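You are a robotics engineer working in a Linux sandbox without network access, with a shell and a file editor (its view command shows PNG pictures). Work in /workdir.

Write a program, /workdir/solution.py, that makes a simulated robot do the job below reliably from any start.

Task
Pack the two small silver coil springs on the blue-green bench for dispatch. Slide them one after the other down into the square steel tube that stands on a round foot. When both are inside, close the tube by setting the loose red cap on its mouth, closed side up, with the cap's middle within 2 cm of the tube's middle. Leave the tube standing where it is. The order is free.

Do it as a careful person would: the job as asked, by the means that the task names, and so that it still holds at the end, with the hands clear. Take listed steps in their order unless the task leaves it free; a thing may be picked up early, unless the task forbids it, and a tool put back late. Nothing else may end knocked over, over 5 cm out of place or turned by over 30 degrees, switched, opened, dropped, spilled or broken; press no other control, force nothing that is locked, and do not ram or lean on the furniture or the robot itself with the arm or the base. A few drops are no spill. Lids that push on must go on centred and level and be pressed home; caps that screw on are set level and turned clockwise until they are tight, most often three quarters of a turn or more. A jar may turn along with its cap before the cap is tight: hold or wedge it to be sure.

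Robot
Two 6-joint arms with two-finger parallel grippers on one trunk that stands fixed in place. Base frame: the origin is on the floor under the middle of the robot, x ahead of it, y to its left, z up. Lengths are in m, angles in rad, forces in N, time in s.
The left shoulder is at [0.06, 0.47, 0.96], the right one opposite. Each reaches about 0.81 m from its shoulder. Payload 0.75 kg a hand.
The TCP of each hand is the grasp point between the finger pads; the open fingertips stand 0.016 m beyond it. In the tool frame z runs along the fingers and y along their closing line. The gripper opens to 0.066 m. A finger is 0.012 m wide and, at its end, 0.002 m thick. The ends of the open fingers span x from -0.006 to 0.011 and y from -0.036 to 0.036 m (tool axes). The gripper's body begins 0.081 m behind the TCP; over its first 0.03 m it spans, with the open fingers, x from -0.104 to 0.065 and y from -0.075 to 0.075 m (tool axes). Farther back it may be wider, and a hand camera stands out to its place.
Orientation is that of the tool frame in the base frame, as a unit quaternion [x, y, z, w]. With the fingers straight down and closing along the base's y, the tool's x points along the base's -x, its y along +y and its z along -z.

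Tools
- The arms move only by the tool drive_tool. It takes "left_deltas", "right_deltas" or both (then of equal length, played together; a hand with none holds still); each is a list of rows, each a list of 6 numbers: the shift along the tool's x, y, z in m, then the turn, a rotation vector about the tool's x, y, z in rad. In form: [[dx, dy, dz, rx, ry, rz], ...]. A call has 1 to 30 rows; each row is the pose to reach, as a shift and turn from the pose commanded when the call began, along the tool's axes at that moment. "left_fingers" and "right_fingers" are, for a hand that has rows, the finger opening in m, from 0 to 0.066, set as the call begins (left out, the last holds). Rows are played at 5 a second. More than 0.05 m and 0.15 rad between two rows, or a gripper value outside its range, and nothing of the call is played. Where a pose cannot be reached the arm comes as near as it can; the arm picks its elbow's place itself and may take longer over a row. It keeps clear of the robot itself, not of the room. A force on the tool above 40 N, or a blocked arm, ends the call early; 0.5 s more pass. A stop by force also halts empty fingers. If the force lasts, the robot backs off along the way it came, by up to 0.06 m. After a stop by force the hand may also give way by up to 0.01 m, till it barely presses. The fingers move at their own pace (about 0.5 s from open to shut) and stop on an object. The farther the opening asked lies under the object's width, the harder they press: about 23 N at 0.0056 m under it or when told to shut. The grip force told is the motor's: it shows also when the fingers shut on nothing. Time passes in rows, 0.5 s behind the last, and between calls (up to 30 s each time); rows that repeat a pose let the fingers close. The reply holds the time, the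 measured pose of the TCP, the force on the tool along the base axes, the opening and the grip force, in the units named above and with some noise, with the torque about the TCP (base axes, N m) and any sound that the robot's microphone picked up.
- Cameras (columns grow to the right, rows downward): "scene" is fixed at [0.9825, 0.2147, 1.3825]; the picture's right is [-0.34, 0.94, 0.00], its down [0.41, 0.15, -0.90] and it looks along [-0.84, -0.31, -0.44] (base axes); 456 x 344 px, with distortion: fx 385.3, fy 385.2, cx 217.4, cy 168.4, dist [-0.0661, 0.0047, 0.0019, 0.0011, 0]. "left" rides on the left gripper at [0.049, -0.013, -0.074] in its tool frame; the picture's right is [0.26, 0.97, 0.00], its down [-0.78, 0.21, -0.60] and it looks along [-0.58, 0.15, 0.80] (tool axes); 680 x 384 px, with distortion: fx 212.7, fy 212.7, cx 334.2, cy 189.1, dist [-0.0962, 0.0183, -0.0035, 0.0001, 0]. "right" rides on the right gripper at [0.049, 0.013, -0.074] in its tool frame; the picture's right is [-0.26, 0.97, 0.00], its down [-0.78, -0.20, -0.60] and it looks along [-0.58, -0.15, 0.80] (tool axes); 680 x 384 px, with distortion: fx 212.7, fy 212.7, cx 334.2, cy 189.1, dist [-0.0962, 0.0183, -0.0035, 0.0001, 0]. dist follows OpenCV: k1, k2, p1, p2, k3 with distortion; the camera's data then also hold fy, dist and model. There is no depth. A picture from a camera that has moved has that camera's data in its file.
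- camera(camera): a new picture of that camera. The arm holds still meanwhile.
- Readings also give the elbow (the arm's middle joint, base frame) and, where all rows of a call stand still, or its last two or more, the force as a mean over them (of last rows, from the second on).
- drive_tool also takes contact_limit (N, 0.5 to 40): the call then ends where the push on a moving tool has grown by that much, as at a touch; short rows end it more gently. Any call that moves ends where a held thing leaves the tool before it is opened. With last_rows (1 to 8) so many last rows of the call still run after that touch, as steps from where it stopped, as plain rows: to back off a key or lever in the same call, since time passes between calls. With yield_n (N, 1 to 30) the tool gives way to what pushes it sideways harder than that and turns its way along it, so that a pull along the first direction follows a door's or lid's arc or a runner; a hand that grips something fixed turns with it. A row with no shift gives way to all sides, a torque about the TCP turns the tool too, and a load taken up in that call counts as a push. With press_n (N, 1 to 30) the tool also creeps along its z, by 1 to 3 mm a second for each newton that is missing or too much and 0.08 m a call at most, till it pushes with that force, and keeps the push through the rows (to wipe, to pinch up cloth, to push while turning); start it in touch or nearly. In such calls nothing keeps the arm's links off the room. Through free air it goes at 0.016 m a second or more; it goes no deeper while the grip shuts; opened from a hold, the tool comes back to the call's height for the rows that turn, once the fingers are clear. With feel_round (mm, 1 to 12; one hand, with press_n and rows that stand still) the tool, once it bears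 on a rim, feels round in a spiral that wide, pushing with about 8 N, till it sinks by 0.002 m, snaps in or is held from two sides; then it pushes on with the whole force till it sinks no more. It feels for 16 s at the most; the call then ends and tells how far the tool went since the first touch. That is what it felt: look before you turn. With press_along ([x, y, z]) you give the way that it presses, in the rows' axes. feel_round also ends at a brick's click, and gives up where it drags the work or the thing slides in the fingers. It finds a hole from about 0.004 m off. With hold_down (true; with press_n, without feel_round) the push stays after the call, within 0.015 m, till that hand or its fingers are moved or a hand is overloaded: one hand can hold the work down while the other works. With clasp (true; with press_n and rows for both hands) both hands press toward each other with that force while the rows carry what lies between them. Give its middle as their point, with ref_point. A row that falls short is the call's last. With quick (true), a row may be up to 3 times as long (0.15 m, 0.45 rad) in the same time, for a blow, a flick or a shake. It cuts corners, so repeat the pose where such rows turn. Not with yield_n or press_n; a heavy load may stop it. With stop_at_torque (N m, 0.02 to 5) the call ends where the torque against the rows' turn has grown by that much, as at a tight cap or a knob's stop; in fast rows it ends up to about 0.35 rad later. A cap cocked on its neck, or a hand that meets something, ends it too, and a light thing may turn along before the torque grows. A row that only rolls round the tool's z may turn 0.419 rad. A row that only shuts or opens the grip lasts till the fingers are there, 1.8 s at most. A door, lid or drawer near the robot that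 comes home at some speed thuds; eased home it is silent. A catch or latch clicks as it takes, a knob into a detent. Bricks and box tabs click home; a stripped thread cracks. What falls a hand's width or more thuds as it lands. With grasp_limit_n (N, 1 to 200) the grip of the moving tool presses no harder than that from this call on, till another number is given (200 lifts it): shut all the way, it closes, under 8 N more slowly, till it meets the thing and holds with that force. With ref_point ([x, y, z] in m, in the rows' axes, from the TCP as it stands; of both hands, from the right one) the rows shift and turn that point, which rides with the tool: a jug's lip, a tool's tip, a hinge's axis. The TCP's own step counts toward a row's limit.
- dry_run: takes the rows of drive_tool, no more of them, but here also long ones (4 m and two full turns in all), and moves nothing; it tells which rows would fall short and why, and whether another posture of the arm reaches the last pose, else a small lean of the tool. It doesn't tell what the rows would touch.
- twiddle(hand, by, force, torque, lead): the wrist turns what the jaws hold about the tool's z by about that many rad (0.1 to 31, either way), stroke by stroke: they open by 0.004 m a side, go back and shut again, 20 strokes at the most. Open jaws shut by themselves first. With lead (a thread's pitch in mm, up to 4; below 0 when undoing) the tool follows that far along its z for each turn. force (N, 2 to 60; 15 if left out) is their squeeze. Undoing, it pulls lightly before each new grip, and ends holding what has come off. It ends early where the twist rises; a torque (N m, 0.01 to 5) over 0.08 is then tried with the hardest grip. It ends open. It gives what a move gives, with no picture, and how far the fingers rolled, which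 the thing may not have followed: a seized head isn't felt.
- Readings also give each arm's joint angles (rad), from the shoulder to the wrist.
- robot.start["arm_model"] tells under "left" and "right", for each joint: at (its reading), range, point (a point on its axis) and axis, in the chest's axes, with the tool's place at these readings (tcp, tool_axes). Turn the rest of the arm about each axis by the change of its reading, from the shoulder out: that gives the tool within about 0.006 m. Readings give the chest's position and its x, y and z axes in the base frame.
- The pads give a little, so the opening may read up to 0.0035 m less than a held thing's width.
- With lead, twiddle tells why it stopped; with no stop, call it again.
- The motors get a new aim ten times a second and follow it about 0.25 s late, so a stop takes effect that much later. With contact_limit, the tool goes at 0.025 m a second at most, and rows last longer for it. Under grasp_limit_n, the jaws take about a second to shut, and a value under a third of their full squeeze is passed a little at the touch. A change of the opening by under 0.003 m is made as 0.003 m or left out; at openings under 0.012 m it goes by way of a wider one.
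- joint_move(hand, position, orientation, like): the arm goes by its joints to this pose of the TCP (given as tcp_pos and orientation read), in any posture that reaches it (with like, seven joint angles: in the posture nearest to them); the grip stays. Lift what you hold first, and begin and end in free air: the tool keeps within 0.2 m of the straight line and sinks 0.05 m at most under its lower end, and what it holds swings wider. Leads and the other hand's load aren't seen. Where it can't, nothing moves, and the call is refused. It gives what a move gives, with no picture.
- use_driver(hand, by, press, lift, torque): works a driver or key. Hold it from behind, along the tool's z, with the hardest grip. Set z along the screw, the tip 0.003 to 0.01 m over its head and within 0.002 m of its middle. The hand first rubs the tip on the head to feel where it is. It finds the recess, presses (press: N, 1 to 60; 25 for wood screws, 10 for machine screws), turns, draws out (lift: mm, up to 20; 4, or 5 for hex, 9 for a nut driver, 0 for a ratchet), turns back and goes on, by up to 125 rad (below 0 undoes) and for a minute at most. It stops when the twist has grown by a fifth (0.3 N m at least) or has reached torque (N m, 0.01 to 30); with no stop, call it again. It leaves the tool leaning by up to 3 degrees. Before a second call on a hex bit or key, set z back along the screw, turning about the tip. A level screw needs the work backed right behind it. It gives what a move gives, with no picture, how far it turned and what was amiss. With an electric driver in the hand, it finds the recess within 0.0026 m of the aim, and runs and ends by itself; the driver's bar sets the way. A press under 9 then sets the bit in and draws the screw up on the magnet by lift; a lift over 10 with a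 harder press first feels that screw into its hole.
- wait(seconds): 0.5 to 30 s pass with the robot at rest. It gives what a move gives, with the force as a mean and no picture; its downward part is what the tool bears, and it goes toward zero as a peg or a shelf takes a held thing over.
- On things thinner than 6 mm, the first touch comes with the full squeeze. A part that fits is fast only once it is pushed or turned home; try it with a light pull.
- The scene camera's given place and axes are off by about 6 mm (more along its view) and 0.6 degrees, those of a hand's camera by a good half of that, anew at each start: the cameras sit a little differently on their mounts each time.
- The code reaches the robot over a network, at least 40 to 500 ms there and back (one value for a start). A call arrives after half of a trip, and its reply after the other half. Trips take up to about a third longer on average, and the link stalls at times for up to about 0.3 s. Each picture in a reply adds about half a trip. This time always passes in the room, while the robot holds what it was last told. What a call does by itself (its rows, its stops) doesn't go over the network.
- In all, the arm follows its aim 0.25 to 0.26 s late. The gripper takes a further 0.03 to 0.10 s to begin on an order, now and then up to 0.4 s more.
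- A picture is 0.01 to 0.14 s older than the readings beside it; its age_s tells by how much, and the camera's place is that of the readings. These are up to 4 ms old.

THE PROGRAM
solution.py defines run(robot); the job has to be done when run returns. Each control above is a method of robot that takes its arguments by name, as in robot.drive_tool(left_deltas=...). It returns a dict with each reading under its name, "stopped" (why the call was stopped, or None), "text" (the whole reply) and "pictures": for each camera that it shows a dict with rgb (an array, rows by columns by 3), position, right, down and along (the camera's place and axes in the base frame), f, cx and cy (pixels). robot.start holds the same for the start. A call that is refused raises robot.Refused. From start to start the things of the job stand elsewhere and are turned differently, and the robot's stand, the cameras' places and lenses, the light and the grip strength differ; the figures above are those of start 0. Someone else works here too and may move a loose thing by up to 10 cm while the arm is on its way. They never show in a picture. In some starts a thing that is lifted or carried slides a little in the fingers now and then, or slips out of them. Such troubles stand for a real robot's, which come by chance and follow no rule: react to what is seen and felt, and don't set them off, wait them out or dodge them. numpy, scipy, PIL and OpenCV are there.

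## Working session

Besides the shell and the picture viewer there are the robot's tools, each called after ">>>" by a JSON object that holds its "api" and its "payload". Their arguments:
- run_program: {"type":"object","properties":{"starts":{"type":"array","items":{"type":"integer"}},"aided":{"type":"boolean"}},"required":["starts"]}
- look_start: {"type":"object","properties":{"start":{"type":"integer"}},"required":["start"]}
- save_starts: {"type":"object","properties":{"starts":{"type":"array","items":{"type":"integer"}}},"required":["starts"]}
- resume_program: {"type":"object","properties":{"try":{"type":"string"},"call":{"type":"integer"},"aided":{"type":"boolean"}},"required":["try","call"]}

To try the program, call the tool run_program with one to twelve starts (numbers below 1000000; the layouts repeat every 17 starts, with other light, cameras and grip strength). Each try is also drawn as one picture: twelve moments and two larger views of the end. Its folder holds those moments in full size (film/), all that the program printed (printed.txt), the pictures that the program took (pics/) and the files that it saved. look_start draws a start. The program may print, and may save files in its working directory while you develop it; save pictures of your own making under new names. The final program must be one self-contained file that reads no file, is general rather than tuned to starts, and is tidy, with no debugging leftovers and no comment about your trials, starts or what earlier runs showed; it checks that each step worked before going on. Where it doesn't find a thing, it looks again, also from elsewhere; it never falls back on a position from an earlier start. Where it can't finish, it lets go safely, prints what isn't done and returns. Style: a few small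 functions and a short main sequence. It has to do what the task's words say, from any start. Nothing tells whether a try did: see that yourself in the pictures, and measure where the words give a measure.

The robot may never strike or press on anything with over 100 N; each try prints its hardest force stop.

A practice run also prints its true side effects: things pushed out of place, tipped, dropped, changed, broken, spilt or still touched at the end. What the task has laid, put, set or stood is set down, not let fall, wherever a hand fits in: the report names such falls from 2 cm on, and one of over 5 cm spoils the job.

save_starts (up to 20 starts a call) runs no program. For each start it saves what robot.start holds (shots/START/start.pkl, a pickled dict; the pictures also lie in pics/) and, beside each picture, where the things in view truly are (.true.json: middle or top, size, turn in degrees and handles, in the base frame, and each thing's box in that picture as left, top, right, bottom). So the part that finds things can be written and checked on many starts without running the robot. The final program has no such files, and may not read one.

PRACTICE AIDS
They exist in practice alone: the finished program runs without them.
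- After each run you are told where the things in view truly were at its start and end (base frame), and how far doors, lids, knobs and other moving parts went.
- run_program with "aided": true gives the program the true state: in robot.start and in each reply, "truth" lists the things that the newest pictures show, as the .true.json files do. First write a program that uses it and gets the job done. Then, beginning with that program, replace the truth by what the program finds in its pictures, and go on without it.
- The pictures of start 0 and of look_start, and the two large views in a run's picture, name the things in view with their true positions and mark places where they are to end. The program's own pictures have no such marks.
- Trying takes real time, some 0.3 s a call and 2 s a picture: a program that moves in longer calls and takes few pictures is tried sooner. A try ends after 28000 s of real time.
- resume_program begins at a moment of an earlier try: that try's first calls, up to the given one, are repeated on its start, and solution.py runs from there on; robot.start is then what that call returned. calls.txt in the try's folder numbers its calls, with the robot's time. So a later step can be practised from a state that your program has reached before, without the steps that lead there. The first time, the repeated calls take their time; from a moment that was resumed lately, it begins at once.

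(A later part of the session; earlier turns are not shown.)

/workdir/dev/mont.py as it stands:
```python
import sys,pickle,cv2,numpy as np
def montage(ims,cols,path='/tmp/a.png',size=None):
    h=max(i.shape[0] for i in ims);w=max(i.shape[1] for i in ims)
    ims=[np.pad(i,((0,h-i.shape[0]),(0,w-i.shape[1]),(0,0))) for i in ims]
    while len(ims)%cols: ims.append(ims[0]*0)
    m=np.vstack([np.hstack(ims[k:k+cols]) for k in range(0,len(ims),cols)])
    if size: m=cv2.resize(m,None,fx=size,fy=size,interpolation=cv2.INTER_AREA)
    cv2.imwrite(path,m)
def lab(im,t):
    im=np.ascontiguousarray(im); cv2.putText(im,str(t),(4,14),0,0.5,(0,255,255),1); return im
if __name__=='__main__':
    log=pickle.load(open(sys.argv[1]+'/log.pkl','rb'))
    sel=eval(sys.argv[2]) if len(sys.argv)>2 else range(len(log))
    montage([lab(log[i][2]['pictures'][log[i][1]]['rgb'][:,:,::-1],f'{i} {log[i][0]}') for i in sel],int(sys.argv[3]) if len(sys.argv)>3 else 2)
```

```bash
cd /workdir; cat > dev/cam.py <<'E'
import numpy as np, cv2
def KD(p): return np.array([[p['f'],0,p['cx']],[0,p['fy'],p['cy']],[0,0,1.]]),np.array(p['dist'],float)
def RC(p): return np.array([p['right'],p['down'],p['along']]).T
def proj(p,P,R=None,t=None):
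    R=RC(p) if R is None else R; t=p['position'] if t is None else t
    X=(np.array(P,float)-t)@R
    return cv2.projectPoints(X.reshape(-1,1,3),np.zeros(3),np.zeros(3),*KD(p))[0].reshape(-1,2)
def rays(p,uv):
    n=cv2.undistortPointsIter(np.array(uv,float).reshape(-1,1,2),*KD(p),None,None,(3,30,1e-9)).reshape(-1,2)
    return np.c_[n,np.ones(len(n))]@RC(p).T
def plane(p,uv,z):
    r=rays(p,uv); return p['position']+r*((z-p['position'][2])/r[:,2])[:,None]
E
cat > dev/c2.py <<'E'
import pickle,sys; sys.path.insert(0,'dev')
from cam import *
np.set_printoptions(precision=2,suppress=True,linewidth=200)
for st in (3,7,13):
    log=pickle.load(open(f'runs/003_start{st}/log.pkl','rb'))
    for a,b in zip(log[::2],log[1::2]):
        pa,pb=a[2]['pictures'][a[1]],b[2]['pictures'][b[1]]
        ga,gb=[cv2.cvtColor(p['rgb'],cv2.COLOR_RGB2GRAY) for p in (pa,pb)]
        m=np.zeros_like(ga); m[10:110,200:480]=255; m[110:250,280:385]=255
        c=cv2.goodFeaturesToTrack(ga,60,0.02,6,mask=m).reshape(-1,2)
        d,ok,_=cv2.calcOpticalFlowPyrLK(ga,gb,c,None,winSize=(15,15))
        pr=proj(pb,plane(pa,c,0.87))
        print(st,a[0],'seen',np.median(d-c,0),'pred',np.median(pr-c,0),'res',np.median(d-pr,0),len(c))
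E
python3 dev/c2.py; python3 - <<'E'
import pickle,cv2,numpy as np,sys
sys.path.insert(0,'/workdir/dev')
from mont import *
ims=[]
for i in range(16):
    s=pickle.load(open(f'/workdir/shots/{i}/start.pkl','rb'))
    im=s['pictures']['left']['rgb'][100:200,230:430,::-1].copy()
    im=cv2.resize(im,None,fx=1.7,fy=1.7)
    for u,v in ((263,129),(399,162)): cv2.drawMarker(im,(int((u-230)*1.7),int((v-100)*1.7)),(0,255,0),0,8)
    ims.append(lab(im,i))
montage(ims,4)
E
```

```text
3 left0_4 seen [-1.86  2.31] pred [-1.43  2.32] res [-0.42 -0.09] 46
3 left1_4 seen [-11.65 -18.3 ] pred [ -3.69 -16.32] res [-7.79 -2.81] 45
3 left2_4 seen [-0.24 -9.65] pred [ 1.3  -8.74] res [-1.57 -1.6 ] 51
3 left3_4 seen [-4.89 -2.66] pred [-4.22 -2.16] res [-0.7  -0.52] 50
3 left4_4 seen [-0.45  0.47] pred [-0.21  0.43] res [-0.24  0.06] 45
3 left5_4 seen [0.4  2.91] pred [0.03 2.59] res [0.31 0.21] 50
3 right0_4 seen [-3.56  1.75] pred [-3.27  1.65] res [0.29 0.11] 33
3 right1_4 seen [-1.65 -0.91] pred [-2.14 -1.69] res [-0.02  1.26] 29
3 right2_4 seen [-5.73 -5.5 ] pred [-4.93 -5.58] res [-0.26  0.1 ] 30
3 right3_4 seen [-4.76  0.69] pred [-3.99  0.72] res [-0.3   0.08] 29
3 right4_4 seen [1.06 1.58] pred [0.92 1.43] res [-0.06  0.09] 32
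3 right5_4 seen [-0.57  0.5 ] pred [-0.79  0.63] res [-0.06 -0.07] 21
7 left0_4 seen [-2.19 -2.37] pred [-2.29 -2.96] res [ 0.24 -0.05] 31
7 left1_4 seen [  8.92 -16.37] pred [  7.39 -17.69] res [ 1.26 -2.93] 27
7 left2_4 seen [ 7.3  -6.68] pred [ 7.06 -6.23] res [0.31 0.51] 28
7 left3_4 seen [-0.2  -2.14] pred [-0.24 -2.14] res [ 0.08 -0.14] 27
7 left4_4 seen [-3.42  1.03] pred [-3.52  1.19] res [ 0.08 -0.12] 23
7 left5_4 seen [0.69 2.82] pred [0.99 2.36] res [-0.36  0.18] 24
7 right0_4 seen [-0.35 -0.54] pred [-0.64 -0.49] res [0.37 0.13] 52
7 right1_4 seen [-8.61 -8.72] pred [-7.67 -7.76] res [-0.48 -0.79] 32
7 right2_4 seen [-6.38 -3.75] pred [-4.74 -3.97] res [0.13 0.07] 27
7 right3_4 seen [-1.45  0.13] pred [-1.06  1.79] res [-0.37 -1.36] 33
7 right4_4 seen [0.57 0.53] pred [0.63 0.68] res [-0.06 -0.2 ] 49
7 right5_4 seen [ 0.53 -0.7 ] pred [ 0.31 -0.67] res [0.17 0.01] 54
13 left0_4 seen [-3.09  1.53] pred [-2.2   1.34] res [-0.85  0.18] 48
13 left1_4 seen [-15.69 -18.6 ] pred [ -6.98 -14.13] res [-8.63 -3.69] 40
13 left2_4 seen [ -2.19 -11.89] pred [-0.04 -9.62] res [-1.99 -2.88] 44
13 left3_4 seen [-3.58 -2.1 ] pred [-3.07 -1.44] res [-0.38 -0.53] 39
13 left4_4 seen [-2.1   1.63] pred [-1.4   1.63] res [-0.69 -0.01] 43
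13 left5_4 seen [-0.18 -2.07] pred [-0.08 -1.86] res [-0.04 -0.19] 38
13 right0_4 seen [-4.45  2.32] pred [-3.38  2.75] res [-0.43 -0.37] 35
13 right1_4 seen [-5.16 -9.1 ] pred [ -5.57 -11.32] res [0.63 0.17] 26
13 right2_4 seen [-4.53 -7.35] pred [-4.5  -7.06] res [ 0.31 -0.31] 40
13 right3_4 seen [-1.29  1.21] pred [-1.12  0.97] res [-0.2   0.11] 32
13 right4_4 seen [0.65 3.41] pred [0.69 3.69] res [-0.33  0.05] 33
13 right5_4 seen [0.62 0.28] pred [0.4  0.19] res [0.15 0.05] 34
```

View /tmp/a.png

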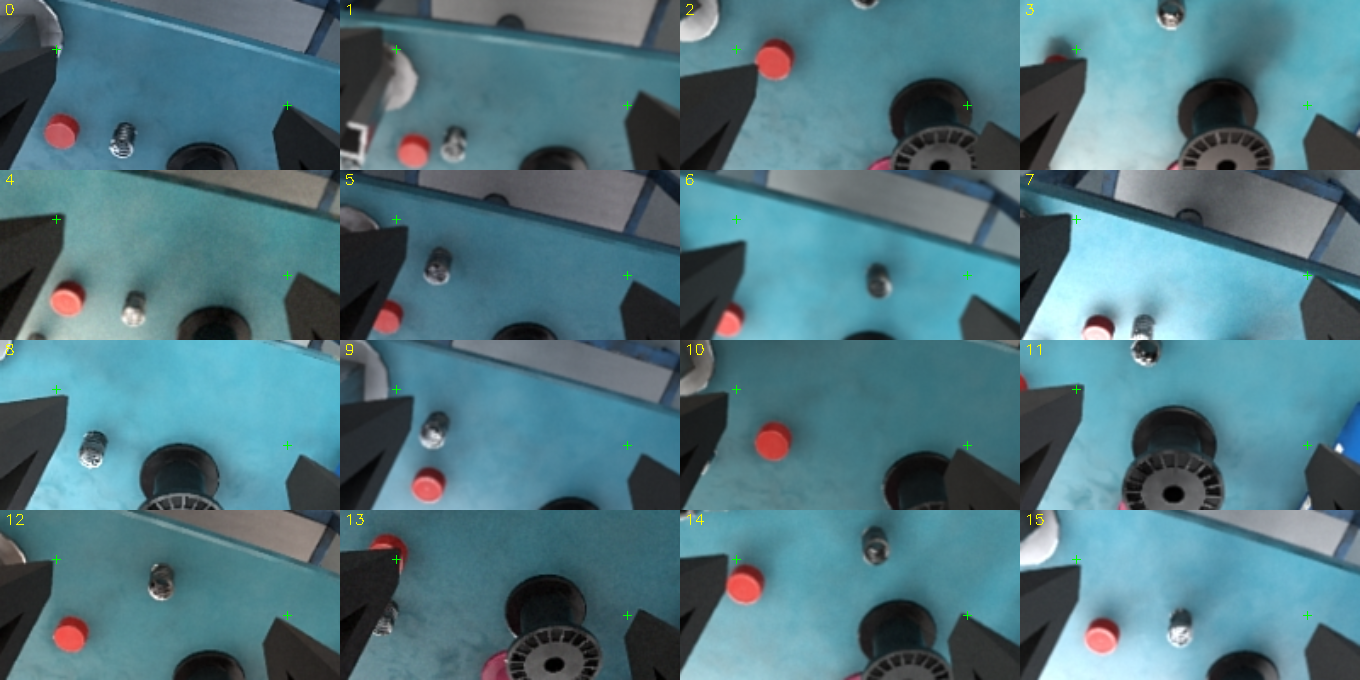

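```bash
cd /workdir; cat > dev/c3.py <<'E'
import pickle,sys; sys.path.insert(0,'dev')
from cam import *
from scipy.spatial.transform import Rotation as Rot
np.set_printoptions(precision=4,suppress=True,linewidth=200)
s=pickle.load(open('shots/0/start.pkl','rb')); p=s['pictures']['left']
R=Rot.from_quat(s['left_orientation']); t=np.array(s['left_tcp_pos'])
o=R.inv().apply(p['position']-t)
for y,uv in ((-0.033,[(263,129),(262,152),(165,330),(80,215),(140,150)]),(0.033,[(399,162),(391,180),(425,352),(530,240),(548,290)])):
    r=R.inv().apply(rays(p,uv)); print(o+r*((y-o[1])/r[:,1])[:,None])
# robot's table corners
for st,uv in ((0,[(60,178),(133,133)]),(2,[(343,168),(0,243)]),(5,[(216,169)]),(10,[(207,222)])):
    p=pickle.load(open(f'shots/{st}/start.pkl','rb'))['pictures']['scene']
    print(st,plane(p,uv,0.88),plane(p,uv,0.86))
E
python3 dev/c3.py; python3 dev/mont.py runs/002_start0 "[5,3,8]" 3
```

```text
[[ 0.0105 -0.033   0.0121]
 [-0.0013 -0.033   0.0134]
 [-0.0022 -0.033  -0.06  ]
 [ 0.0304 -0.033  -0.0603]
 [ 0.0327 -0.033  -0.051 ]]
[[ 0.0066  0.033   0.0206]
 [-0.0041  0.033   0.0195]
 [-0.0158  0.033  -0.0556]
 [ 0.029   0.033  -0.0487]
 [ 0.0256  0.033  -0.0573]]
0 [[ 0.2321 -0.5362  0.88  ]
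 [-0.15   -0.5266  0.88  ]] [[ 0.2022 -0.5661  0.86  ]
 [-0.1951 -0.5561  0.86  ]]
2 [[ 0.2367  0.5469  0.88  ]
 [ 0.1867 -0.4155  0.88  ]] [[ 0.2043  0.5834  0.86  ]
 [ 0.1522 -0.4202  0.86  ]]
5 [[ 0.2271 -0.4934  0.88  ]] [[ 0.2066 -0.5392  0.86  ]]
10 [[0.2077 0.316  0.88  ]] [[0.1993 0.374  0.86  ]]
```

View /tmp/a.png

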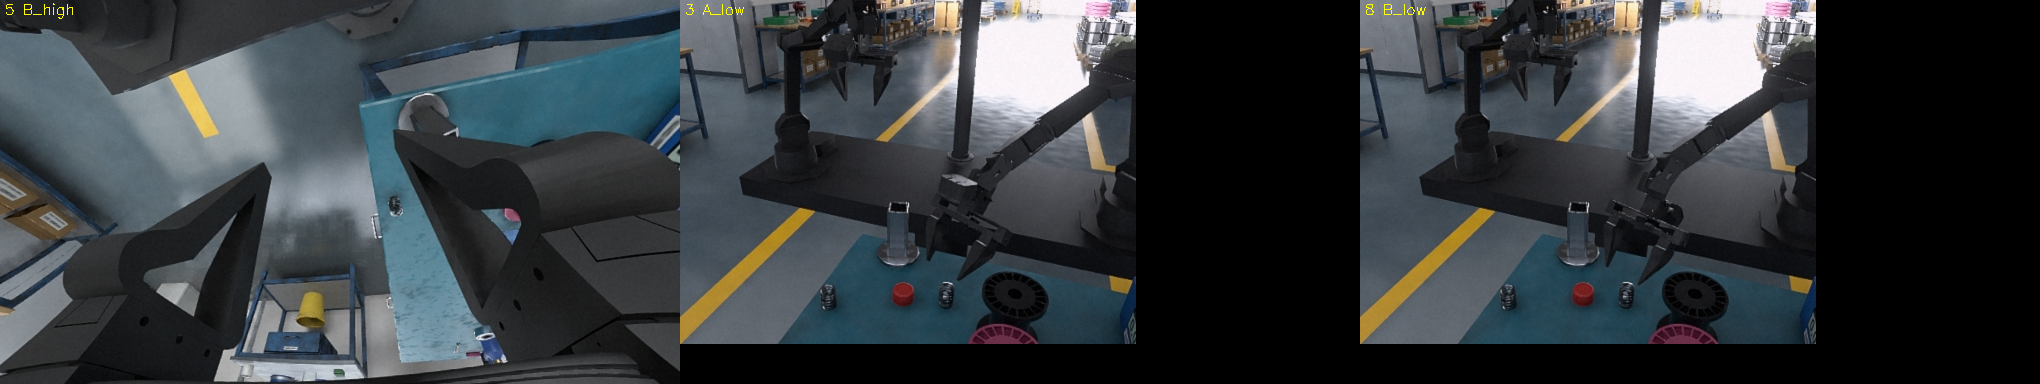

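```bash
cd /workdir; cat > dev/motion.py <<'E'
import numpy as np, cv2, pickle, time
from scipy.spatial.transform import Rotation as Rot
np.set_printoptions(precision=4, suppress=True, linewidth=160)
LOG=[]
BENCH=0.85
UP=np.array([0,0,1.])
UPPER,FORE,HAND,KINK=0.3059,0.30,0.1997,np.arctan2(0.06,0.3)
SHOULDER={'left':np.array([0.06,0.47,0.96]),'right':np.array([0.06,-0.47,0.96])}
SLACK=np.array([0.0030,0.016,0.007,0.004,0.004,0.004])
def fk(side,q):
    fore=Rot.from_euler('ZY',[q[0],q[1]+q[2]]); R=fore*Rot.from_euler('ZYZ',q[3:])
    return SHOULDER[side]+Rot.from_euler('ZY',[q[0],q[1]+KINK]).apply(UPPER*UP)+fore.apply(FORE*UP)+R.apply(HAND*UP),R
def ik(side,p,R):
    w=p-R.apply(HAND*UP)-SHOULDER[side]; d=min(np.linalg.norm(w),UPPER+FORE-1e-4)
    h=np.arctan2(w[1],w[0]); lean=np.arctan2(np.hypot(w[0],w[1]),w[2])
    a=np.arccos((UPPER**2+d*d-FORE**2)/(2*UPPER*d)); b=np.arccos((FORE**2+d*d-UPPER**2)/(2*FORE*d))
    return np.r_[h,lean-a-KINK,a+b+KINK,(Rot.from_euler('ZY',[h,lean+b]).inv()*R).as_euler('ZYZ')]
def facing(side,p,swing,pitch):
    d=p-SHOULDER[side]
    return Rot.from_euler('ZYZ',[np.arctan2(d[1],d[0])+swing,np.pi-pitch,np.pi])
def reachable(side,p,R,stretch=0.59):
    q=ik(side,p,R)
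    return np.linalg.norm(p-R.apply(HAND*UP)-SHOULDER[side])<stretch and abs(q[5])<2.95 and abs(q[3])<1.3 and 0.25<q[4]<2.1
BODY=np.array([(0.002,s*0.036,0.010,0.007) for s in(-1,1)]+[(0.004,s*0.042,-0.02,0.014) for s in(-1,1)]
  +[(x,s*0.05,-0.06,0.018) for s in(-1,1) for x in(-0.012,0.015)]+[(x,y,-0.097,0.02) for y in(-0.06,-0.03,0,0.03,0.06) for x in(-0.012,0.012)]
  +[(-0.094,y,-0.111,0.02) for y in(-0.008,0.008)]+[(-0.055,0,-0.12,0.025),(0,0,-0.14,0.04),(0,0,-0.2,0.045)])
def clearance(p,R,obstacles):
    b=p+R.apply(BODY[:,:3]); o=np.array(obstacles)
    side=np.maximum(np.linalg.norm(b[:,None,:2]-o[:,:2],axis=2)-o[:,2],0)
    gap=np.minimum(np.hypot(side,np.maximum(b[:,2:]-o[:,3],0)).min(1),np.where(BODY[:,2]<0,b[:,2]-BENCH,1))-BODY[:,3]
    return gap
def plan(p,mouth,obstacles,best_pitch=36):
    out=[]
    for side in SHOULDER:
        for pitch in np.radians(np.arange(20,52,2)):
            for swing in np.radians([s*a for s in(-1,1) for a in(12,18,25,35,45,55,70)]):
                R=facing(side,p,swing,pitch); m=mouth+0.06*UP
                if reachable(side,p,R) and reachable(side,p+0.07*UP,R,0.598) and reachable(side,m,facing(side,m,np.sign(swing)*0.25,pitch),0.595):
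                    g=clearance(p,R,obstacles)
                    out.append((np.minimum(g,0.03).min()+0.3*np.minimum(g,0.03).mean()-0.02*abs(pitch-np.radians(best_pitch))-0.003*abs(swing),side,swing,pitch,g.min()))
    return max(out) if out else None
class Arm:
    def __init__(s,robot,side):
        s.robot,s.side=robot,side; s.read(robot.start); s.home=s.p.copy()
        s.aim=(s.p.copy(),s.R); s.sag=np.array([0,-0.022,-0.006,0.002,-0.002,0.002]); s.way=np.zeros(6)
    def read(s,rep):
        s.rep=rep; s.p=np.array(rep[s.side+'_tcp_pos']); s.R=Rot.from_quat(rep[s.side+'_orientation'])
        s.q=ik(s.side,s.p,s.R); s.gap=rep[s.side+'_finger_gap']
    def swing_to(s,p,R):
        q=ik(s.side,p,R); m=-1 if s.side=='left' else 1
        s.read(s.robot.joint_move(hand=s.side,position=list(p),orientation=list(R.as_quat()),like=[m*q[0],q[1],0,q[2],m*q[3],q[4],m*q[5]]))
        s.aim=(np.array(p),R)
    def play(s,poses,fingers=None,**kw):
        p0,R0=s.aim
        a={s.side+'_deltas':[list(R0.inv().apply(p-p0))+list((R0.inv()*R).as_rotvec()) for p,R in poses]}
        if fingers is not None: a[s.side+'_fingers']=fingers
        s.read(s.robot.drive_tool(**a,**kw)); s.aim=poses[-1]
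    def move(s,p,R,step=0.03,**kw):
        goal=ik(s.side,p,R); n=int(max(np.linalg.norm(p-s.p)/step,np.abs(goal-s.q).max()/0.08))+1
        turn=(R*s.R.inv()).as_rotvec(); q=s.q; poses=[]
        for u in np.arange(1,n+1)/n:
            nxt=ik(s.side,s.p+u*(p-s.p),Rot.from_rotvec(u*turn)*s.R)
            s.way=np.where(np.abs(nxt-q)>SLACK/5,np.sign(nxt-q),s.way); q=nxt
            poses.append(fk(s.side,q+s.sag+s.way*SLACK))
        s.play(poses,**kw)
        s.sag+=0.8*np.clip(goal-s.q,-SLACK,SLACK)
    def settle(s,p,R,tol=0.001,tries=5):
        hist=[]
        for k in range(tries):
            s.move(p,R); hist.append(((s.p-p)*1000).round(1).tolist())
            if np.linalg.norm((s.p-p)*[1,1,0.5])<tol: break
        return hist
    def grip(s,gap,**kw):
        s.play([s.aim]*2,fingers=gap,**kw)
def snap(robot, cam, tag):
    rep=robot.camera(camera=cam); LOG.append((tag,cam,rep)); return rep
def dump():
    pickle.dump(LOG,open('log.pkl','wb'))
def things(rep,name): return [t for t in rep['truth'] if t['name']==name]
E
cat > dev/truth.py <<'E'
import json,numpy as np
def truth(i):
    seen={}
    for c in ['scene','left','right']:
        for t in json.load(open(f'/workdir/shots/{i%17}/pics/000_{c}.true.json'))['things']:
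            if 'size' in t: seen[(t['name'],tuple(t['centre']))]=t
    g=lambda n:[np.array(k[1]) for k in sorted(seen) if k[0]==n]
    cap=g('lid')[0]
    return dict(cap=cap,springs=g('medium coil spring'),tube=g('rod pot')[0],yaw=[np.radians(t['yaw']) for k,t in seen.items() if k[0]=='rod pot'][0],spools=[cap+[0.025,0.19,0],cap+[0.14,0.19,0]])
E
cat > dev/c4.py <<'E'
import sys; sys.path.insert(0,'dev')
from motion import *; from truth import *
for i in range(17):
    T=truth(i); mouth=T['tube']+0.06*UP
    fixed=[(*T['tube'][:2],0.028,0.97),(*T['tube'][:2],0.045,0.86)]+[(*s[:2],0.05,0.95) for s in T['spools']]
    cap=[(*T['cap'][:2],0.02,0.872)]
    r=[]
    for k,s in enumerate(T['springs']):
        r.append(plan(np.r_[s[:2],0.884],mouth,fixed+cap+([(*T['springs'][1][:2],0.014,0.89)] if k==0 else [])))
    r.append(plan(np.r_[T['cap'][:2],0.873],mouth,fixed))
    print(i,[None if x is None else (x[1][0],round(np.degrees(x[2])),round(np.degrees(x[3])),round(x[4]*1000)) for x in r])
E
time python3 dev/c4.py
```

```text
0 [('l', 55, 36, 17), ('r', 12, 36, 39), ('l', -18, 36, 28)]
1 [('l', 12, 38, 15), ('r', 35, 36, 32), ('l', -25, 42, 19)]
2 [('r', 12, 36, 39), ('l', -12, 44, 29), ('l', -12, 36, 28)]
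3 [('r', 12, 36, 39), ('r', 12, 36, 39), ('l', -12, 36, 28)]
4 [('r', -12, 36, 25), ('l', -12, 50, 13), ('r', -55, 42, 8)]
5 [('l', -12, 36, 38), ('r', 12, 42, 34), ('l', -25, 36, 14)]
6 [('l', 12, 36, 39), ('l', 12, 36, 29), ('l', -12, 36, 28)]
7 [('l', 12, 36, 12), ('l', 18, 46, 21), ('l', 12, 36, 28)]
8 [('l', 55, 36, 21), ('r', 12, 46, 23), ('l', -18, 36, 28)]
9 [('l', 12, 36, 24), ('r', 12, 36, 39), ('l', 12, 36, 28)]
10 [('l', 12, 36, 39), ('l', -35, 36, 31), ('l', 12, 36, 28)]
11 [('l', 18, 36, 31), ('l', 12, 36, 39), ('r', 55, 36, 28)]
12 [('r', 12, 36, 39), ('r', 25, 36, 32), ('l', -12, 36, 28)]
13 [('r', 12, 36, 39), ('l', 18, 36, 32), ('l', 12, 36, 28)]
14 [('l', 12, 36, 33), ('r', 12, 36, 39), ('l', -12, 38, 27)]
15 [('l', 35, 36, 31), ('r', 12, 36, 39), ('l', 12, 36, 28)]
16 [('r', 12, 36, 33), ('r', 12, 36, 39), ('l', 12, 36, 28)]
real	0m3.379s
user	0m3.520s
sys	0m0.036s
```

```bash
cd /workdir; cat > dev/e3.py <<'E'
def run(robot):
    arms={s:Arm(robot,s) for s in SHOULDER}
    tr=robot.start; c=lambda n:[np.array(t['centre']) for t in things(tr,n)]
    cap=c('lid')[0]; tube=c('rod pot')[0]; mouth=tube+0.06*UP; springs=sorted(c('medium coil spring'),key=lambda s:s[0])
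    fixed=[(*tube[:2],0.028,0.97),(*tube[:2],0.045,0.86),(cap[0]+.025,cap[1]+.19,.05,.95),(cap[0]+.14,cap[1]+.19,.05,.95)]
    def park(a):
        p=np.array([0.28,0.36 if a.side=='left' else -0.36,1.16]); a.swing_to(p,facing(a.side,p,0.3,0.6))
    for a in arms.values(): park(a)
    for a in arms.values():
        for p in ([0.33,0.05,1.12],[0.42,0.12,1.11],[0.42,-0.06,1.11]):
            p=np.array(p); a.move(p,facing(a.side,p,0.3,0.7)); snap(robot,a.side,'survey')
        p=np.array([0.28,0.36 if a.side=='left' else -0.36,1.16]); a.move(p,facing(a.side,p,0.3,0.6))
    jobs=[('s0',np.r_[springs[0][:2],0.884],[(*cap[:2],.02,.872),(*springs[1][:2],.014,.89)]),('s1',np.r_[springs[1][:2],0.884],[(*cap[:2],.02,.872)]),('cap',np.r_[cap[:2],0.874],[])]
    for name,p,obs in jobs:
        _,side,swing,pitch,g=plan(p,mouth,fixed+obs); a=arms[side]; R=facing(side,p,swing,pitch); sg=np.sign(swing)
        hi=SHOULDER[side]+(p-SHOULDER[side])*0.85; hi[2]=1.07
        a.swing_to(hi,facing(side,hi,sg*0.3,pitch)); a.grip(0.066); snap(robot,side,name+'_hi')
        for h in (0.08,0.04):
            a.move(p+h*UP,R); snap(robot,side,f'{name}_{h}')
        H=[a.settle(p+0.025*UP,R),a.settle(p,R)]; snap(robot,side,name+'_at')
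        a.grip(0.0,grasp_limit_n=12); snap(robot,side,name+'_shut'); g0=a.gap
        a.move(p+0.05*UP,R); snap(robot,side,name+'_lift')
        a.move(hi*[1,1,0]+1.05*UP,facing(side,hi,sg*0.3,pitch))
        Rm=facing(side,mouth,sg*0.3,pitch); ahead=Rm.apply(UP)*[1,1,0]; ahead/=np.linalg.norm(ahead)
        top=mouth+(p[2]-BENCH)*UP
        a.move(top+0.04*UP-0.05*ahead,Rm); snap(robot,side,name+'_t0')
        a.move(top+0.02*UP-0.035*ahead,Rm); snap(robot,side,name+'_t1'); 
        H.append(a.settle(top+0.015*UP,Rm)); snap(robot,side,name+'_t2'); snap(robot,'scene',name+'_t2')
        H.append(a.settle(top+0.005*UP,Rm))
        a.move(top-(0.014 if name!='cap' else 0.002)*UP,Rm,step=0.004); snap(robot,side,name+'_t3'); e=(a.p-top)*1000; g1=a.gap
        a.grip(0.055); snap(robot,side,name+'_open')
        a.move(top+0.05*UP,Rm); snap(robot,side,name+'_after')
        LOG.append(('note',None,(name,side,g0,g1,e,H)))
        p=np.array([0.28,0.36 if a.side=='left' else -0.36,1.16]); a.move(p,facing(a.side,p,0.3*sg,0.6))
    snap(robot,'scene','end'); dump()
E
cat dev/motion.py dev/e3.py > solution.py
```

```text
(no output)
```

>>> {"api": "run_program", "payload": {"starts": [0,3,6,10,13,14], "aided": true}}

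```text
start 0: the program ran to its end; ended at 164 s after 141 calls; force stops 0; side effects: motor oil/cap was dropped, not set down; picture: runs/004_start0/film.png
truly, at the start (base frame, m): medium coil spring middle [0.465, 0.117, 0.87], turned -85.0 degrees; rod pot middle [0.365, -0.013, 0.91], turned -165.0 degrees; medium coil spring middle [0.545, -0.079, 0.87], turned 84.0 degrees; lid middle [0.48, 0.04, 0.861], turned 0.0 degrees; empty small spool middle [0.505, 0.23, 0.9], turned -134.0 degrees
truly, at the end (base frame, m): medium coil spring middle [0.372, -0.055, 0.979], turned 176.0 degrees; rod pot middle [0.374, -0.056, 0.91], turned -167.0 degrees; medium coil spring middle [0.353, -0.117, 0.864], turned -21.0 degrees; lid middle [0.366, 0.075, 0.861], turned 13.0 degrees; empty small spool middle [0.505, 0.23, 0.9], turned -134.0 degrees
truly, parts that move: hand winder supply pin turns from 0 (shut) to 360 (open) degrees: 0 at the start, 0 to 0 on the way, 0 at the end; hand winder reset button slides from 0 (shut) to 4 (open) mm: -0 at the start, -0 to -0 on the way, -0 at the end; hand winder crank handle turns from 0 (shut) to 360 (open) degrees: 0 at the start, 0 to 0 on the way, 0 at the end; setter bench shims drawer slides from 0 (shut) to 392 (open) mm: 0 at the start, 0 to 0 on the way, 0 at the end

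start 3: the program ran to its end; ended at 132 s after 125 calls; force stops 0; side effects: rawspring on the floor; motor oil/cap was dropped, not set down; picture: runs/004_start3/film.png
truly, at the start (base frame, m): medium coil spring middle [0.332, 0.101, 0.87], turned 29.0 degrees; rod pot middle [0.364, -0.104, 0.91], turned 158.0 degrees; medium coil spring middle [0.587, -0.037, 0.87], turned 121.0 degrees; lid middle [0.43, -0.01, 0.861], turned 0.0 degrees; empty small spool middle [0.455, 0.18, 0.9], turned -134.0 degrees; empty small spool middle [0.57, 0.18, 0.9], turned -167.0 degrees; small wire spool middle [0.42, 0.455, 1.027], turned 102.0 degrees; hand winder supply pin middle [0.42, 0.455, 0.963], turned to 0.0 degrees (shut 0.0, open 360.0); hand winder reset button middle [0.55, 0.355, 0.91], slid to -0.0 (shut 0.0, open 0.004)
truly, at the end (base frame, m): medium coil spring middle [0.373, -0.139, 0.978], turned 134.0 degrees; rod pot middle [0.37, -0.139, 0.91], turned 129.0 degrees; medium coil spring middle [0.401, -0.635, 0.014], turned -27.0 degrees; lid middle [0.351, -0.062, 0.861], turned 146.0 degrees; small wire spool middle [0.42, 0.455, 1.027], turned 102.0 degrees; hand winder supply pin middle [0.42, 0.455, 0.963], turned to 0.0 degrees (shut 0.0, open 360.0); empty small spool middle [0.455, 0.18, 0.9], turned -134.0 degrees; hand winder reset button middle [0.55, 0.355, 0.91], slid to -0.0 (shut 0.0, open 0.004); hand winder take-up pin middle [0.62, 0.455, 0.964], turned to 0.0 degrees (shut 0.0, open 360.0); empty small spool middle [0.57, 0.18, 0.9], turned -167.0 degrees
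truly, parts that move: hand winder supply pin turns from 0 (shut) to 360 (open) degrees: 0 at the start, 0 to 0 on the way, 0 at the end; hand winder reset button slides from 0 (shut) to 4 (open) mm: -0 at the start, -0 to -0 on the way, -0 at the end; hand winder take-up pin turns from 0 (shut) to 360 (open) degrees: 0 at the start, 0 to 0 on the way, 0 at the end; hand winder crank handle turns from 0 (shut) to 360 (open) degrees: 0 at the start, 0 to 0 on the way, 0 at the end; setter bench shims drawer slides from 0 (shut) to 392 (open) mm: 0 at the start, 0 to 0 on the way, 0 at the end

start 6: the program ran to its end; ended at 160 s after 130 calls; force stops 0; side effects: rawspring on the floor; rawspring on the floor; rawspring was dropped, not set down; rawspring was dropped, not set down; picture: runs/004_start6/film.png
truly, at the start (base frame, m): medium coil spring middle [0.376, 0.202, 0.87], turned -175.0 degrees; rod pot middle [0.42, -0.063, 0.91], turned 37.0 degrees; medium coil spring middle [0.55, 0.019, 0.87], turned 77.0 degrees; lid middle [0.48, 0.04, 0.861], turned 0.0 degrees; empty small spool middle [0.505, 0.23, 0.9], turned -134.0 degrees; small wire spool middle [0.47, 0.505, 1.027], turned 102.0 degrees
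truly, at the end (base frame, m): rod pot middle [0.422, -0.062, 0.91], turned 34.0 degrees; lid middle [0.425, -0.058, 0.981], turned -17.0 degrees; small wire spool middle [0.47, 0.505, 1.027], turned 102.0 degrees; empty small spool middle [0.505, 0.23, 0.9], turned -134.0 degrees
truly, parts that move: hand winder supply pin turns from 0 (shut) to 360 (open) degrees: 0 at the start, 0 to 0 on the way, 0 at the end; hand winder reset button slides from 0 (shut) to 4 (open) mm: -0 at the start, -0 to -0 on the way, -0 at the end; hand winder crank handle turns from 0 (shut) to 360 (open) degrees: 0 at the start, 0 to 0 on the way, 0 at the end

start 10: the program ran to its end; ended at 196 s after 141 calls; force stops 0; side effects: motor oil/cap on the floor; motor oil/cap was dropped, not set down; picture: runs/004_start10/film.png
truly, at the start (base frame, m): medium coil spring middle [0.293, 0.02, 0.87], turned 176.0 degrees; rod pot middle [0.355, -0.076, 0.91], turned -60.0 degrees; medium coil spring middle [0.465, -0.042, 0.87], turned -73.0 degrees; lid middle [0.43, 0.04, 0.861], turned 0.0 degrees; empty small spool middle [0.455, 0.23, 0.9], turned -134.0 degrees; empty small spool middle [0.57, 0.23, 0.9], turned -167.0 degrees
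truly, at the end (base frame, m): medium coil spring middle [0.372, -0.09, 0.98], turned -137.0 degrees; rod pot middle [0.372, -0.097, 0.91], turned -54.0 degrees; medium coil spring middle [0.533, -0.015, 0.864], turned -83.0 degrees; lid middle [0.261, -0.096, 0.011], turned -115.0 degrees; small wire spool middle [0.42, 0.505, 1.027], turned 102.0 degrees; hand winder supply pin middle [0.42, 0.505, 0.963], turned to 0.0 degrees (shut 0.0, open 360.0); empty small spool middle [0.455, 0.23, 0.9], turned -134.0 degrees; hand winder reset button middle [0.55, 0.405, 0.91], slid to -0.0 (shut 0.0, open 0.004); empty small spool middle [0.57, 0.23, 0.9], turned -167.0 degrees; hand winder take-up pin middle [0.62, 0.505, 0.964], turned to 0.0 degrees (shut 0.0, open 360.0)
truly, parts that move: hand winder supply pin turns from 0 (shut) to 360 (open) degrees: 0 at the start, 0 to 0 on the way, 0 at the end; hand winder reset button slides from 0 (shut) to 4 (open) mm: -0 at the start, -0 to -0 on the way, -0 at the end; hand winder take-up pin turns from 0 (shut) to 360 (open) degrees: 0 at the start, 0 to 0 on the way, 0 at the end; hand winder crank handle turns from 0 (shut) to 360 (open) degrees: 0 at the start, 0 to 0 on the way, 0 at the end; setter bench shims drawer slides from 0 (shut) to 392 (open) mm: 0 at the start, 0 to 0 on the way, 0 at the end

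start 13: the program ran to its end; ended at 137 s after 137 calls; force stops 1, the hardest at 40 N; side effects: motor oil/cap on the floor; picture: runs/004_start13/film.png
truly, at the start (base frame, m): medium coil spring middle [0.294, 0.061, 0.87], turned 131.0 degrees; rod pot middle [0.358, -0.119, 0.91], turned -104.0 degrees; medium coil spring middle [0.504, -0.006, 0.87], turned 114.0 degrees; lid middle [0.43, -0.01, 0.861], turned 0.0 degrees; empty small spool middle [0.455, 0.18, 0.9], turned -134.0 degrees; empty small spool middle [0.57, 0.18, 0.9], turned -167.0 degrees; small wire spool middle [0.42, 0.455, 1.027], turned 102.0 degrees; hand winder supply pin middle [0.42, 0.455, 0.963], turned to 0.0 degrees (shut 0.0, open 360.0)
truly, at the end (base frame, m): medium coil spring middle [0.357, -0.119, 0.884], turned 116.0 degrees; rod pot middle [0.358, -0.119, 0.91], turned -104.0 degrees; medium coil spring middle [0.359, -0.115, 0.978], turned 115.0 degrees; lid middle [1.466, -0.183, 0.02], turned -153.0 degrees; small wire spool middle [0.42, 0.455, 1.027], turned 102.0 degrees; empty small spool middle [0.455, 0.18, 0.9], turned -134.0 degrees; empty small spool middle [0.57, 0.18, 0.9], turned -167.0 degrees
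truly, parts that move: hand winder supply pin turns from 0 (shut) to 360 (open) degrees: 0 at the start, 0 to 0 on the way, 0 at the end; hand winder take-up pin turns from 0 (shut) to 360 (open) degrees: 0 at the start, 0 to 0 on the way, 0 at the end; hand winder crank handle turns from 0 (shut) to 360 (open) degrees: 0 at the start, 0 to 0 on the way, 0 at the end; hand winder reset button slides from 0 (shut) to 4 (open) mm: -0 at the start, -0 to -0 on the way, -0 at the end; setter bench shims drawer slides from 0 (shut) to 392 (open) mm: 0 at the start, 0 to 0 on the way, 0 at the end

start 14: the program crashed; ended at 96 s after 70 calls; force stops 0; side effects: rawspring is still touched; picture: runs/004_start14/film.png
truly, at the start (base frame, m): medium coil spring middle [0.345, 0.164, 0.87], turned 79.0 degrees; rod pot middle [0.314, -0.009, 0.91], turned 27.0 degrees; medium coil spring middle [0.592, -0.06, 0.87], turned 178.0 degrees; lid middle [0.43, 0.04, 0.861], turned 0.0 degrees; empty small spool middle [0.455, 0.23, 0.9], turned -134.0 degrees; empty small spool middle [0.57, 0.23, 0.9], turned -167.0 degrees; small wire spool middle [0.42, 0.505, 1.027], turned 102.0 degrees
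truly, at the end (base frame, m): medium coil spring middle [0.313, -0.006, 0.978], turned 55.0 degrees; rod pot middle [0.314, -0.009, 0.91], turned 27.0 degrees; medium coil spring middle [0.591, -0.06, 0.87], turned 178.0 degrees; lid middle [0.43, 0.04, 0.861], turned 0.0 degrees; small wire spool middle [0.42, 0.505, 1.027], turned 102.0 degrees; hand winder supply pin middle [0.42, 0.505, 0.963], turned to 0.0 degrees (shut 0.0, open 360.0); empty small spool middle [0.57, 0.23, 0.9], turned -167.0 degrees; rag middle [0.717, 0.229, 0.851], its own corners [[0.664, 0.16, 0.851], [0.772, 0.168, 0.851], [0.769, 0.296, 0.851], [0.661, 0.288, 0.851]], 100% lying open; empty small spool middle [0.455, 0.23, 0.9], turned -134.0 degrees; hand winder take-up pin middle [0.62, 0.505, 0.964], turned to 0.0 degrees (shut 0.0, open 360.0); hand winder crank handle middle [0.64, 0.375, 0.891], turned to 0.0 degrees (shut 0.0, open 360.0)
truly, parts that move: hand winder supply pin turns from 0 (shut) to 360 (open) degrees: 0 at the start, 0 to 0 on the way, 0 at the end; hand winder take-up pin turns from 0 (shut) to 360 (open) degrees: 0 at the start, 0 to 0 on the way, 0 at the end; hand winder crank handle turns from 0 (shut) to 360 (open) degrees: 0 at the start, 0 to 0 on the way, 0 at the end; hand winder reset button slides from 0 (shut) to 4 (open) mm: -0 at the start, -0 to -0 on the way, -0 at the end; setter bench shims drawer slides from 0 (shut) to 392 (open) mm: 0 at the start, 0 to 0 on the way, 0 at the end
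Traceback (most recent call last):
  File "solution.py", line 101, in run
    a.move(p+0.05*UP,R); snap(robot,side,name+'_lift')
    ~~~~~~^^^^^^^^^^^^^
  File "solution.py", line 65, in move
    s.play(poses,**kw)
    ~~~~~~^^^^^^^^^^^^
  File "solution.py", line 57, in play
    s.read(s.robot.drive_tool(**a,**kw)); s.aim=poses[-1]
           ~~~~~~~~~~~~~~~~~~^^^^^^^^^^
Refused: row 1 steps farther than a row can; nothing moved
```

```bash
cd /workdir; cat > dev/crops.py <<'E'
import sys,pickle; sys.path.insert(0,'/workdir/dev')
from mont import *
def crops(runs,tags,box=(230,70,440,250),scale=1.0):
    ims=[]
    for r in runs:
        log={t:(c,rep) for t,c,rep in pickle.load(open(r+'/log.pkl','rb'))}
        for t in tags:
            c,rep=log[t]; im=rep['pictures'][c]['rgb'][box[1]:box[3],box[0]:box[2],::-1]
            ims.append(lab(cv2.resize(im,None,fx=scale,fy=scale,interpolation=cv2.INTER_CUBIC),r.split('start')[-1]+' '+c[0]+' '+t))
    montage(ims,len(tags))
E
python3 -c "
import sys; sys.path.insert(0,'dev')
from crops import *
R=[f'runs/004_start{i}' for i in (0,3,6,10,13)]
crops(R,['s0_0.04','s0_at','s0_shut','s0_lift','s0_t0','s0_t2','s0_t3'],(230,50,440,260))
for r in R[:3]:
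    for t,c,n in pickle.load(open(r+'/log.pkl','rb')):
        if t=='note': print(n)
"
```

```text
('s0', 'left', 0.0272, 0.027, array([-0.2,  0.1, -0.8]), [[[1.6, -1.7, 5.0], [0.4, -1.5, 2.0], [-0.3, -0.8, 0.8]], [[-1.1, 0.1, 0.3], [-1.1, 1.1, -2.8], [0.6, 1.1, -2.1], [0.6, 0.3, -1.5], [0.0, 0.8, -1.7]], [[0.5, 0.6, -0.6]], [[1.9, -2.1, 3.3], [1.4, -1.9, 0.5], [0.5, -0.7, 1.2], [-0.9, -0.4, 0.1]]])
('s1', 'right', 0.0266, 0.0278, array([ 0.3,  3.5, -9.7]), [[[0.2, 0.3, -2.0], [0.1, -0.7, -2.7], [1.0, 0.0, 0.8], [0.2, 1.4, 0.6], [0.6, -1.2, -1.7]], [[-0.2, 0.2, 3.1], [0.5, 0.1, -1.3]], [[0.4, -2.8, 0.8], [-0.7, 0.8, -1.7], [0.4, 1.6, 0.1], [0.1, 0.4, -1.6]], [[-0.1, 1.9, 5.3], [0.1, 0.9, 4.4], [-0.2, 0.2, 3.4], [-0.7, -1.0, 1.5], [-0.4, -0.8, 1.4]]])
('cap', 'left', 0.0372, 0.0371, array([ 0.4, -0.4, -3. ]), [[[-1.5, 1.1, -0.5], [0.6, 0.2, -2.5], [1.0, 0.6, -2.7], [-0.7, -0.6, -2.9], [-1.2, 0.2, -3.8]], [[2.0, -0.2, 7.8], [0.2, 1.5, 1.3], [0.5, -0.7, -0.2]], [[1.4, 0.4, -1.8], [0.8, 0.2, -2.8], [0.7, -0.3, -2.9], [-0.3, -0.6, -2.6], [-0.2, 0.5, -1.6]], [[0.8, 0.9, 0.7], [-1.2, -0.2, 3.4], [-0.2, -0.5, 2.2], [0.1, -0.7, 0.9]]])
('s0', 'right', 0.0271, 0.0276, array([ 2.1,  0.3, -5.6]), [[[0.0, 0.0, 0.1]], [[1.1, -0.3, 0.5], [-0.1, -0.7, -3.5], [-1.1, -0.4, -3.8], [1.1, 0.7, 1.1], [-0.2, 0.0, -1.5]], [[-0.1, 0.6, -1.2]], [[1.5, 1.0, 0.7], [0.6, -0.3, 0.0]]])
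('s1', 'right', 0.0271, 0.0271, array([1.6, 3.8, 2.6]), [[[-0.5, -3.5, -8.5], [0.8, -1.6, -4.9], [-0.6, 0.0, -1.3]], [[0.5, 0.6, 7.5], [0.1, 0.0, 0.7]], [[1.2, -2.3, 3.4], [1.3, 0.3, -1.1], [-1.8, 0.3, -1.9], [0.6, -0.1, -0.3]], [[0.9, 0.5, 2.3], [0.7, 0.5, 0.3]]])
('cap', 'left', 0.0373, 0.037, array([0.7, 0.1, 0.7]), [[[0.9, -1.3, 1.0], [0.6, -0.3, -1.4]], [[0.9, 1.0, 0.8], [0.6, 0.6, -0.3]], [[-0.2, -0.3, -0.6]], [[0.5, -0.9, -4.4], [-0.3, 1.0, -5.0], [-0.3, -1.4, 3.7], [-1.1, -1.5, 0.8], [0.7, 1.0, -3.9]]])
('s0', 'left', 0.0249, 0.0249, array([2.6, 0. , 1.7]), [[[-1.0, 0.1, -1.0], [0.4, 0.4, -0.7]], [[-0.6, -0.8, -0.5], [-0.1, 0.5, -0.9]], [[0.5, 0.3, -1.1]], [[0.3, -1.5, -2.5], [-1.0, 0.4, -3.6], [0.8, 1.0, 1.5], [-1.0, -1.2, -0.9], [0.1, -0.2, 2.5]]])
('s1', 'left', 0.0269, 0.0266, array([ 2.2, -0.5,  6.7]), [[[0.2, 0.8, 0.2]], [[-0.5, 0.1, -0.7]], [[0.6, 0.5, 4.3], [1.2, 0.1, 4.5], [1.4, 0.2, 4.0], [1.2, 0.4, 0.8], [1.5, 0.4, -0.7]], [[1.8, 1.7, 7.3], [1.9, 0.6, 3.4], [1.7, 0.8, 2.6], [1.1, -0.1, 2.9], [1.4, -0.6, 2.4]]])
('cap', 'left', 0.0386, 0.0386, array([ 1.2,  0.9, -0.5]), [[[-3.5, -1.8, -2.1], [-1.7, -0.7, -2.9], [-0.1, 0.5, -2.6], [-0.2, -0.6, -1.9], [-0.3, 0.0, 0.0]], [[-0.2, -0.1, 6.2], [-0.6, 0.0, -0.7]], [[0.0, 0.4, -1.3]], [[0.8, -1.3, 0.4], [0.9, -0.4, -1.2], [0.4, 0.4, -3.5], [-0.9, -0.1, -4.1], [1.0, 0.7, 1.8]]])
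```

View /tmp/a.png

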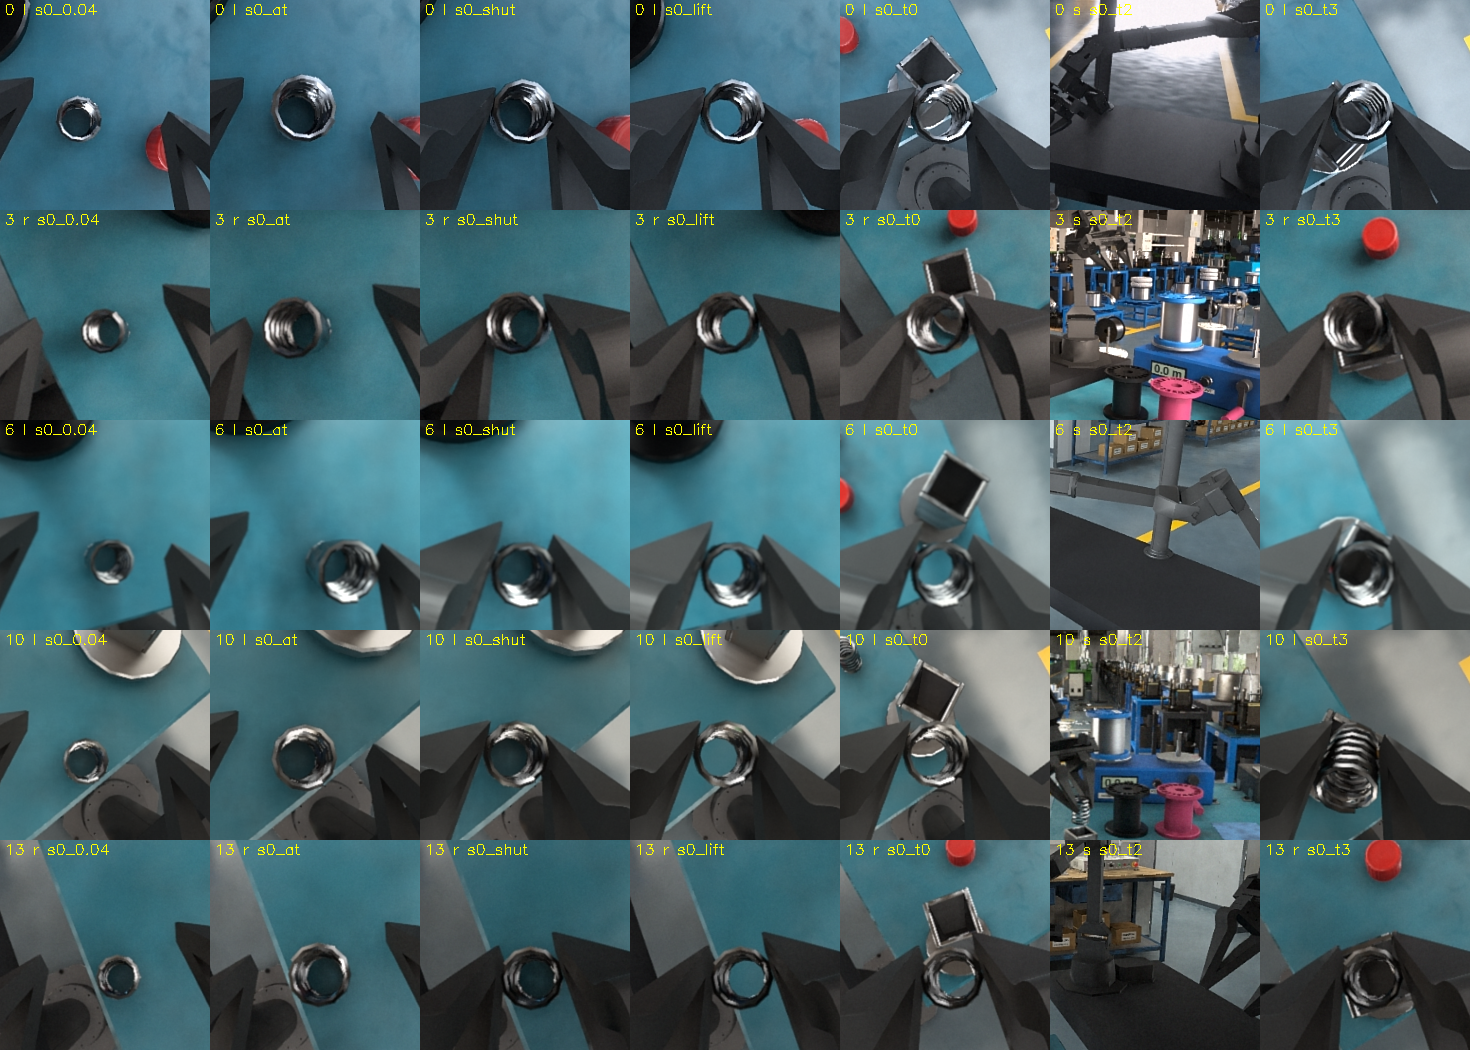

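```bash
cd /workdir; python3 -c "
import sys; sys.path.insert(0,'dev')
from crops import *
R=[f'runs/004_start{i}' for i in (0,13)]
crops(R,['s0_at','s0_t0','s0_after'],(265,70,395,225),3.6)
"
```

```text
(no output)
```

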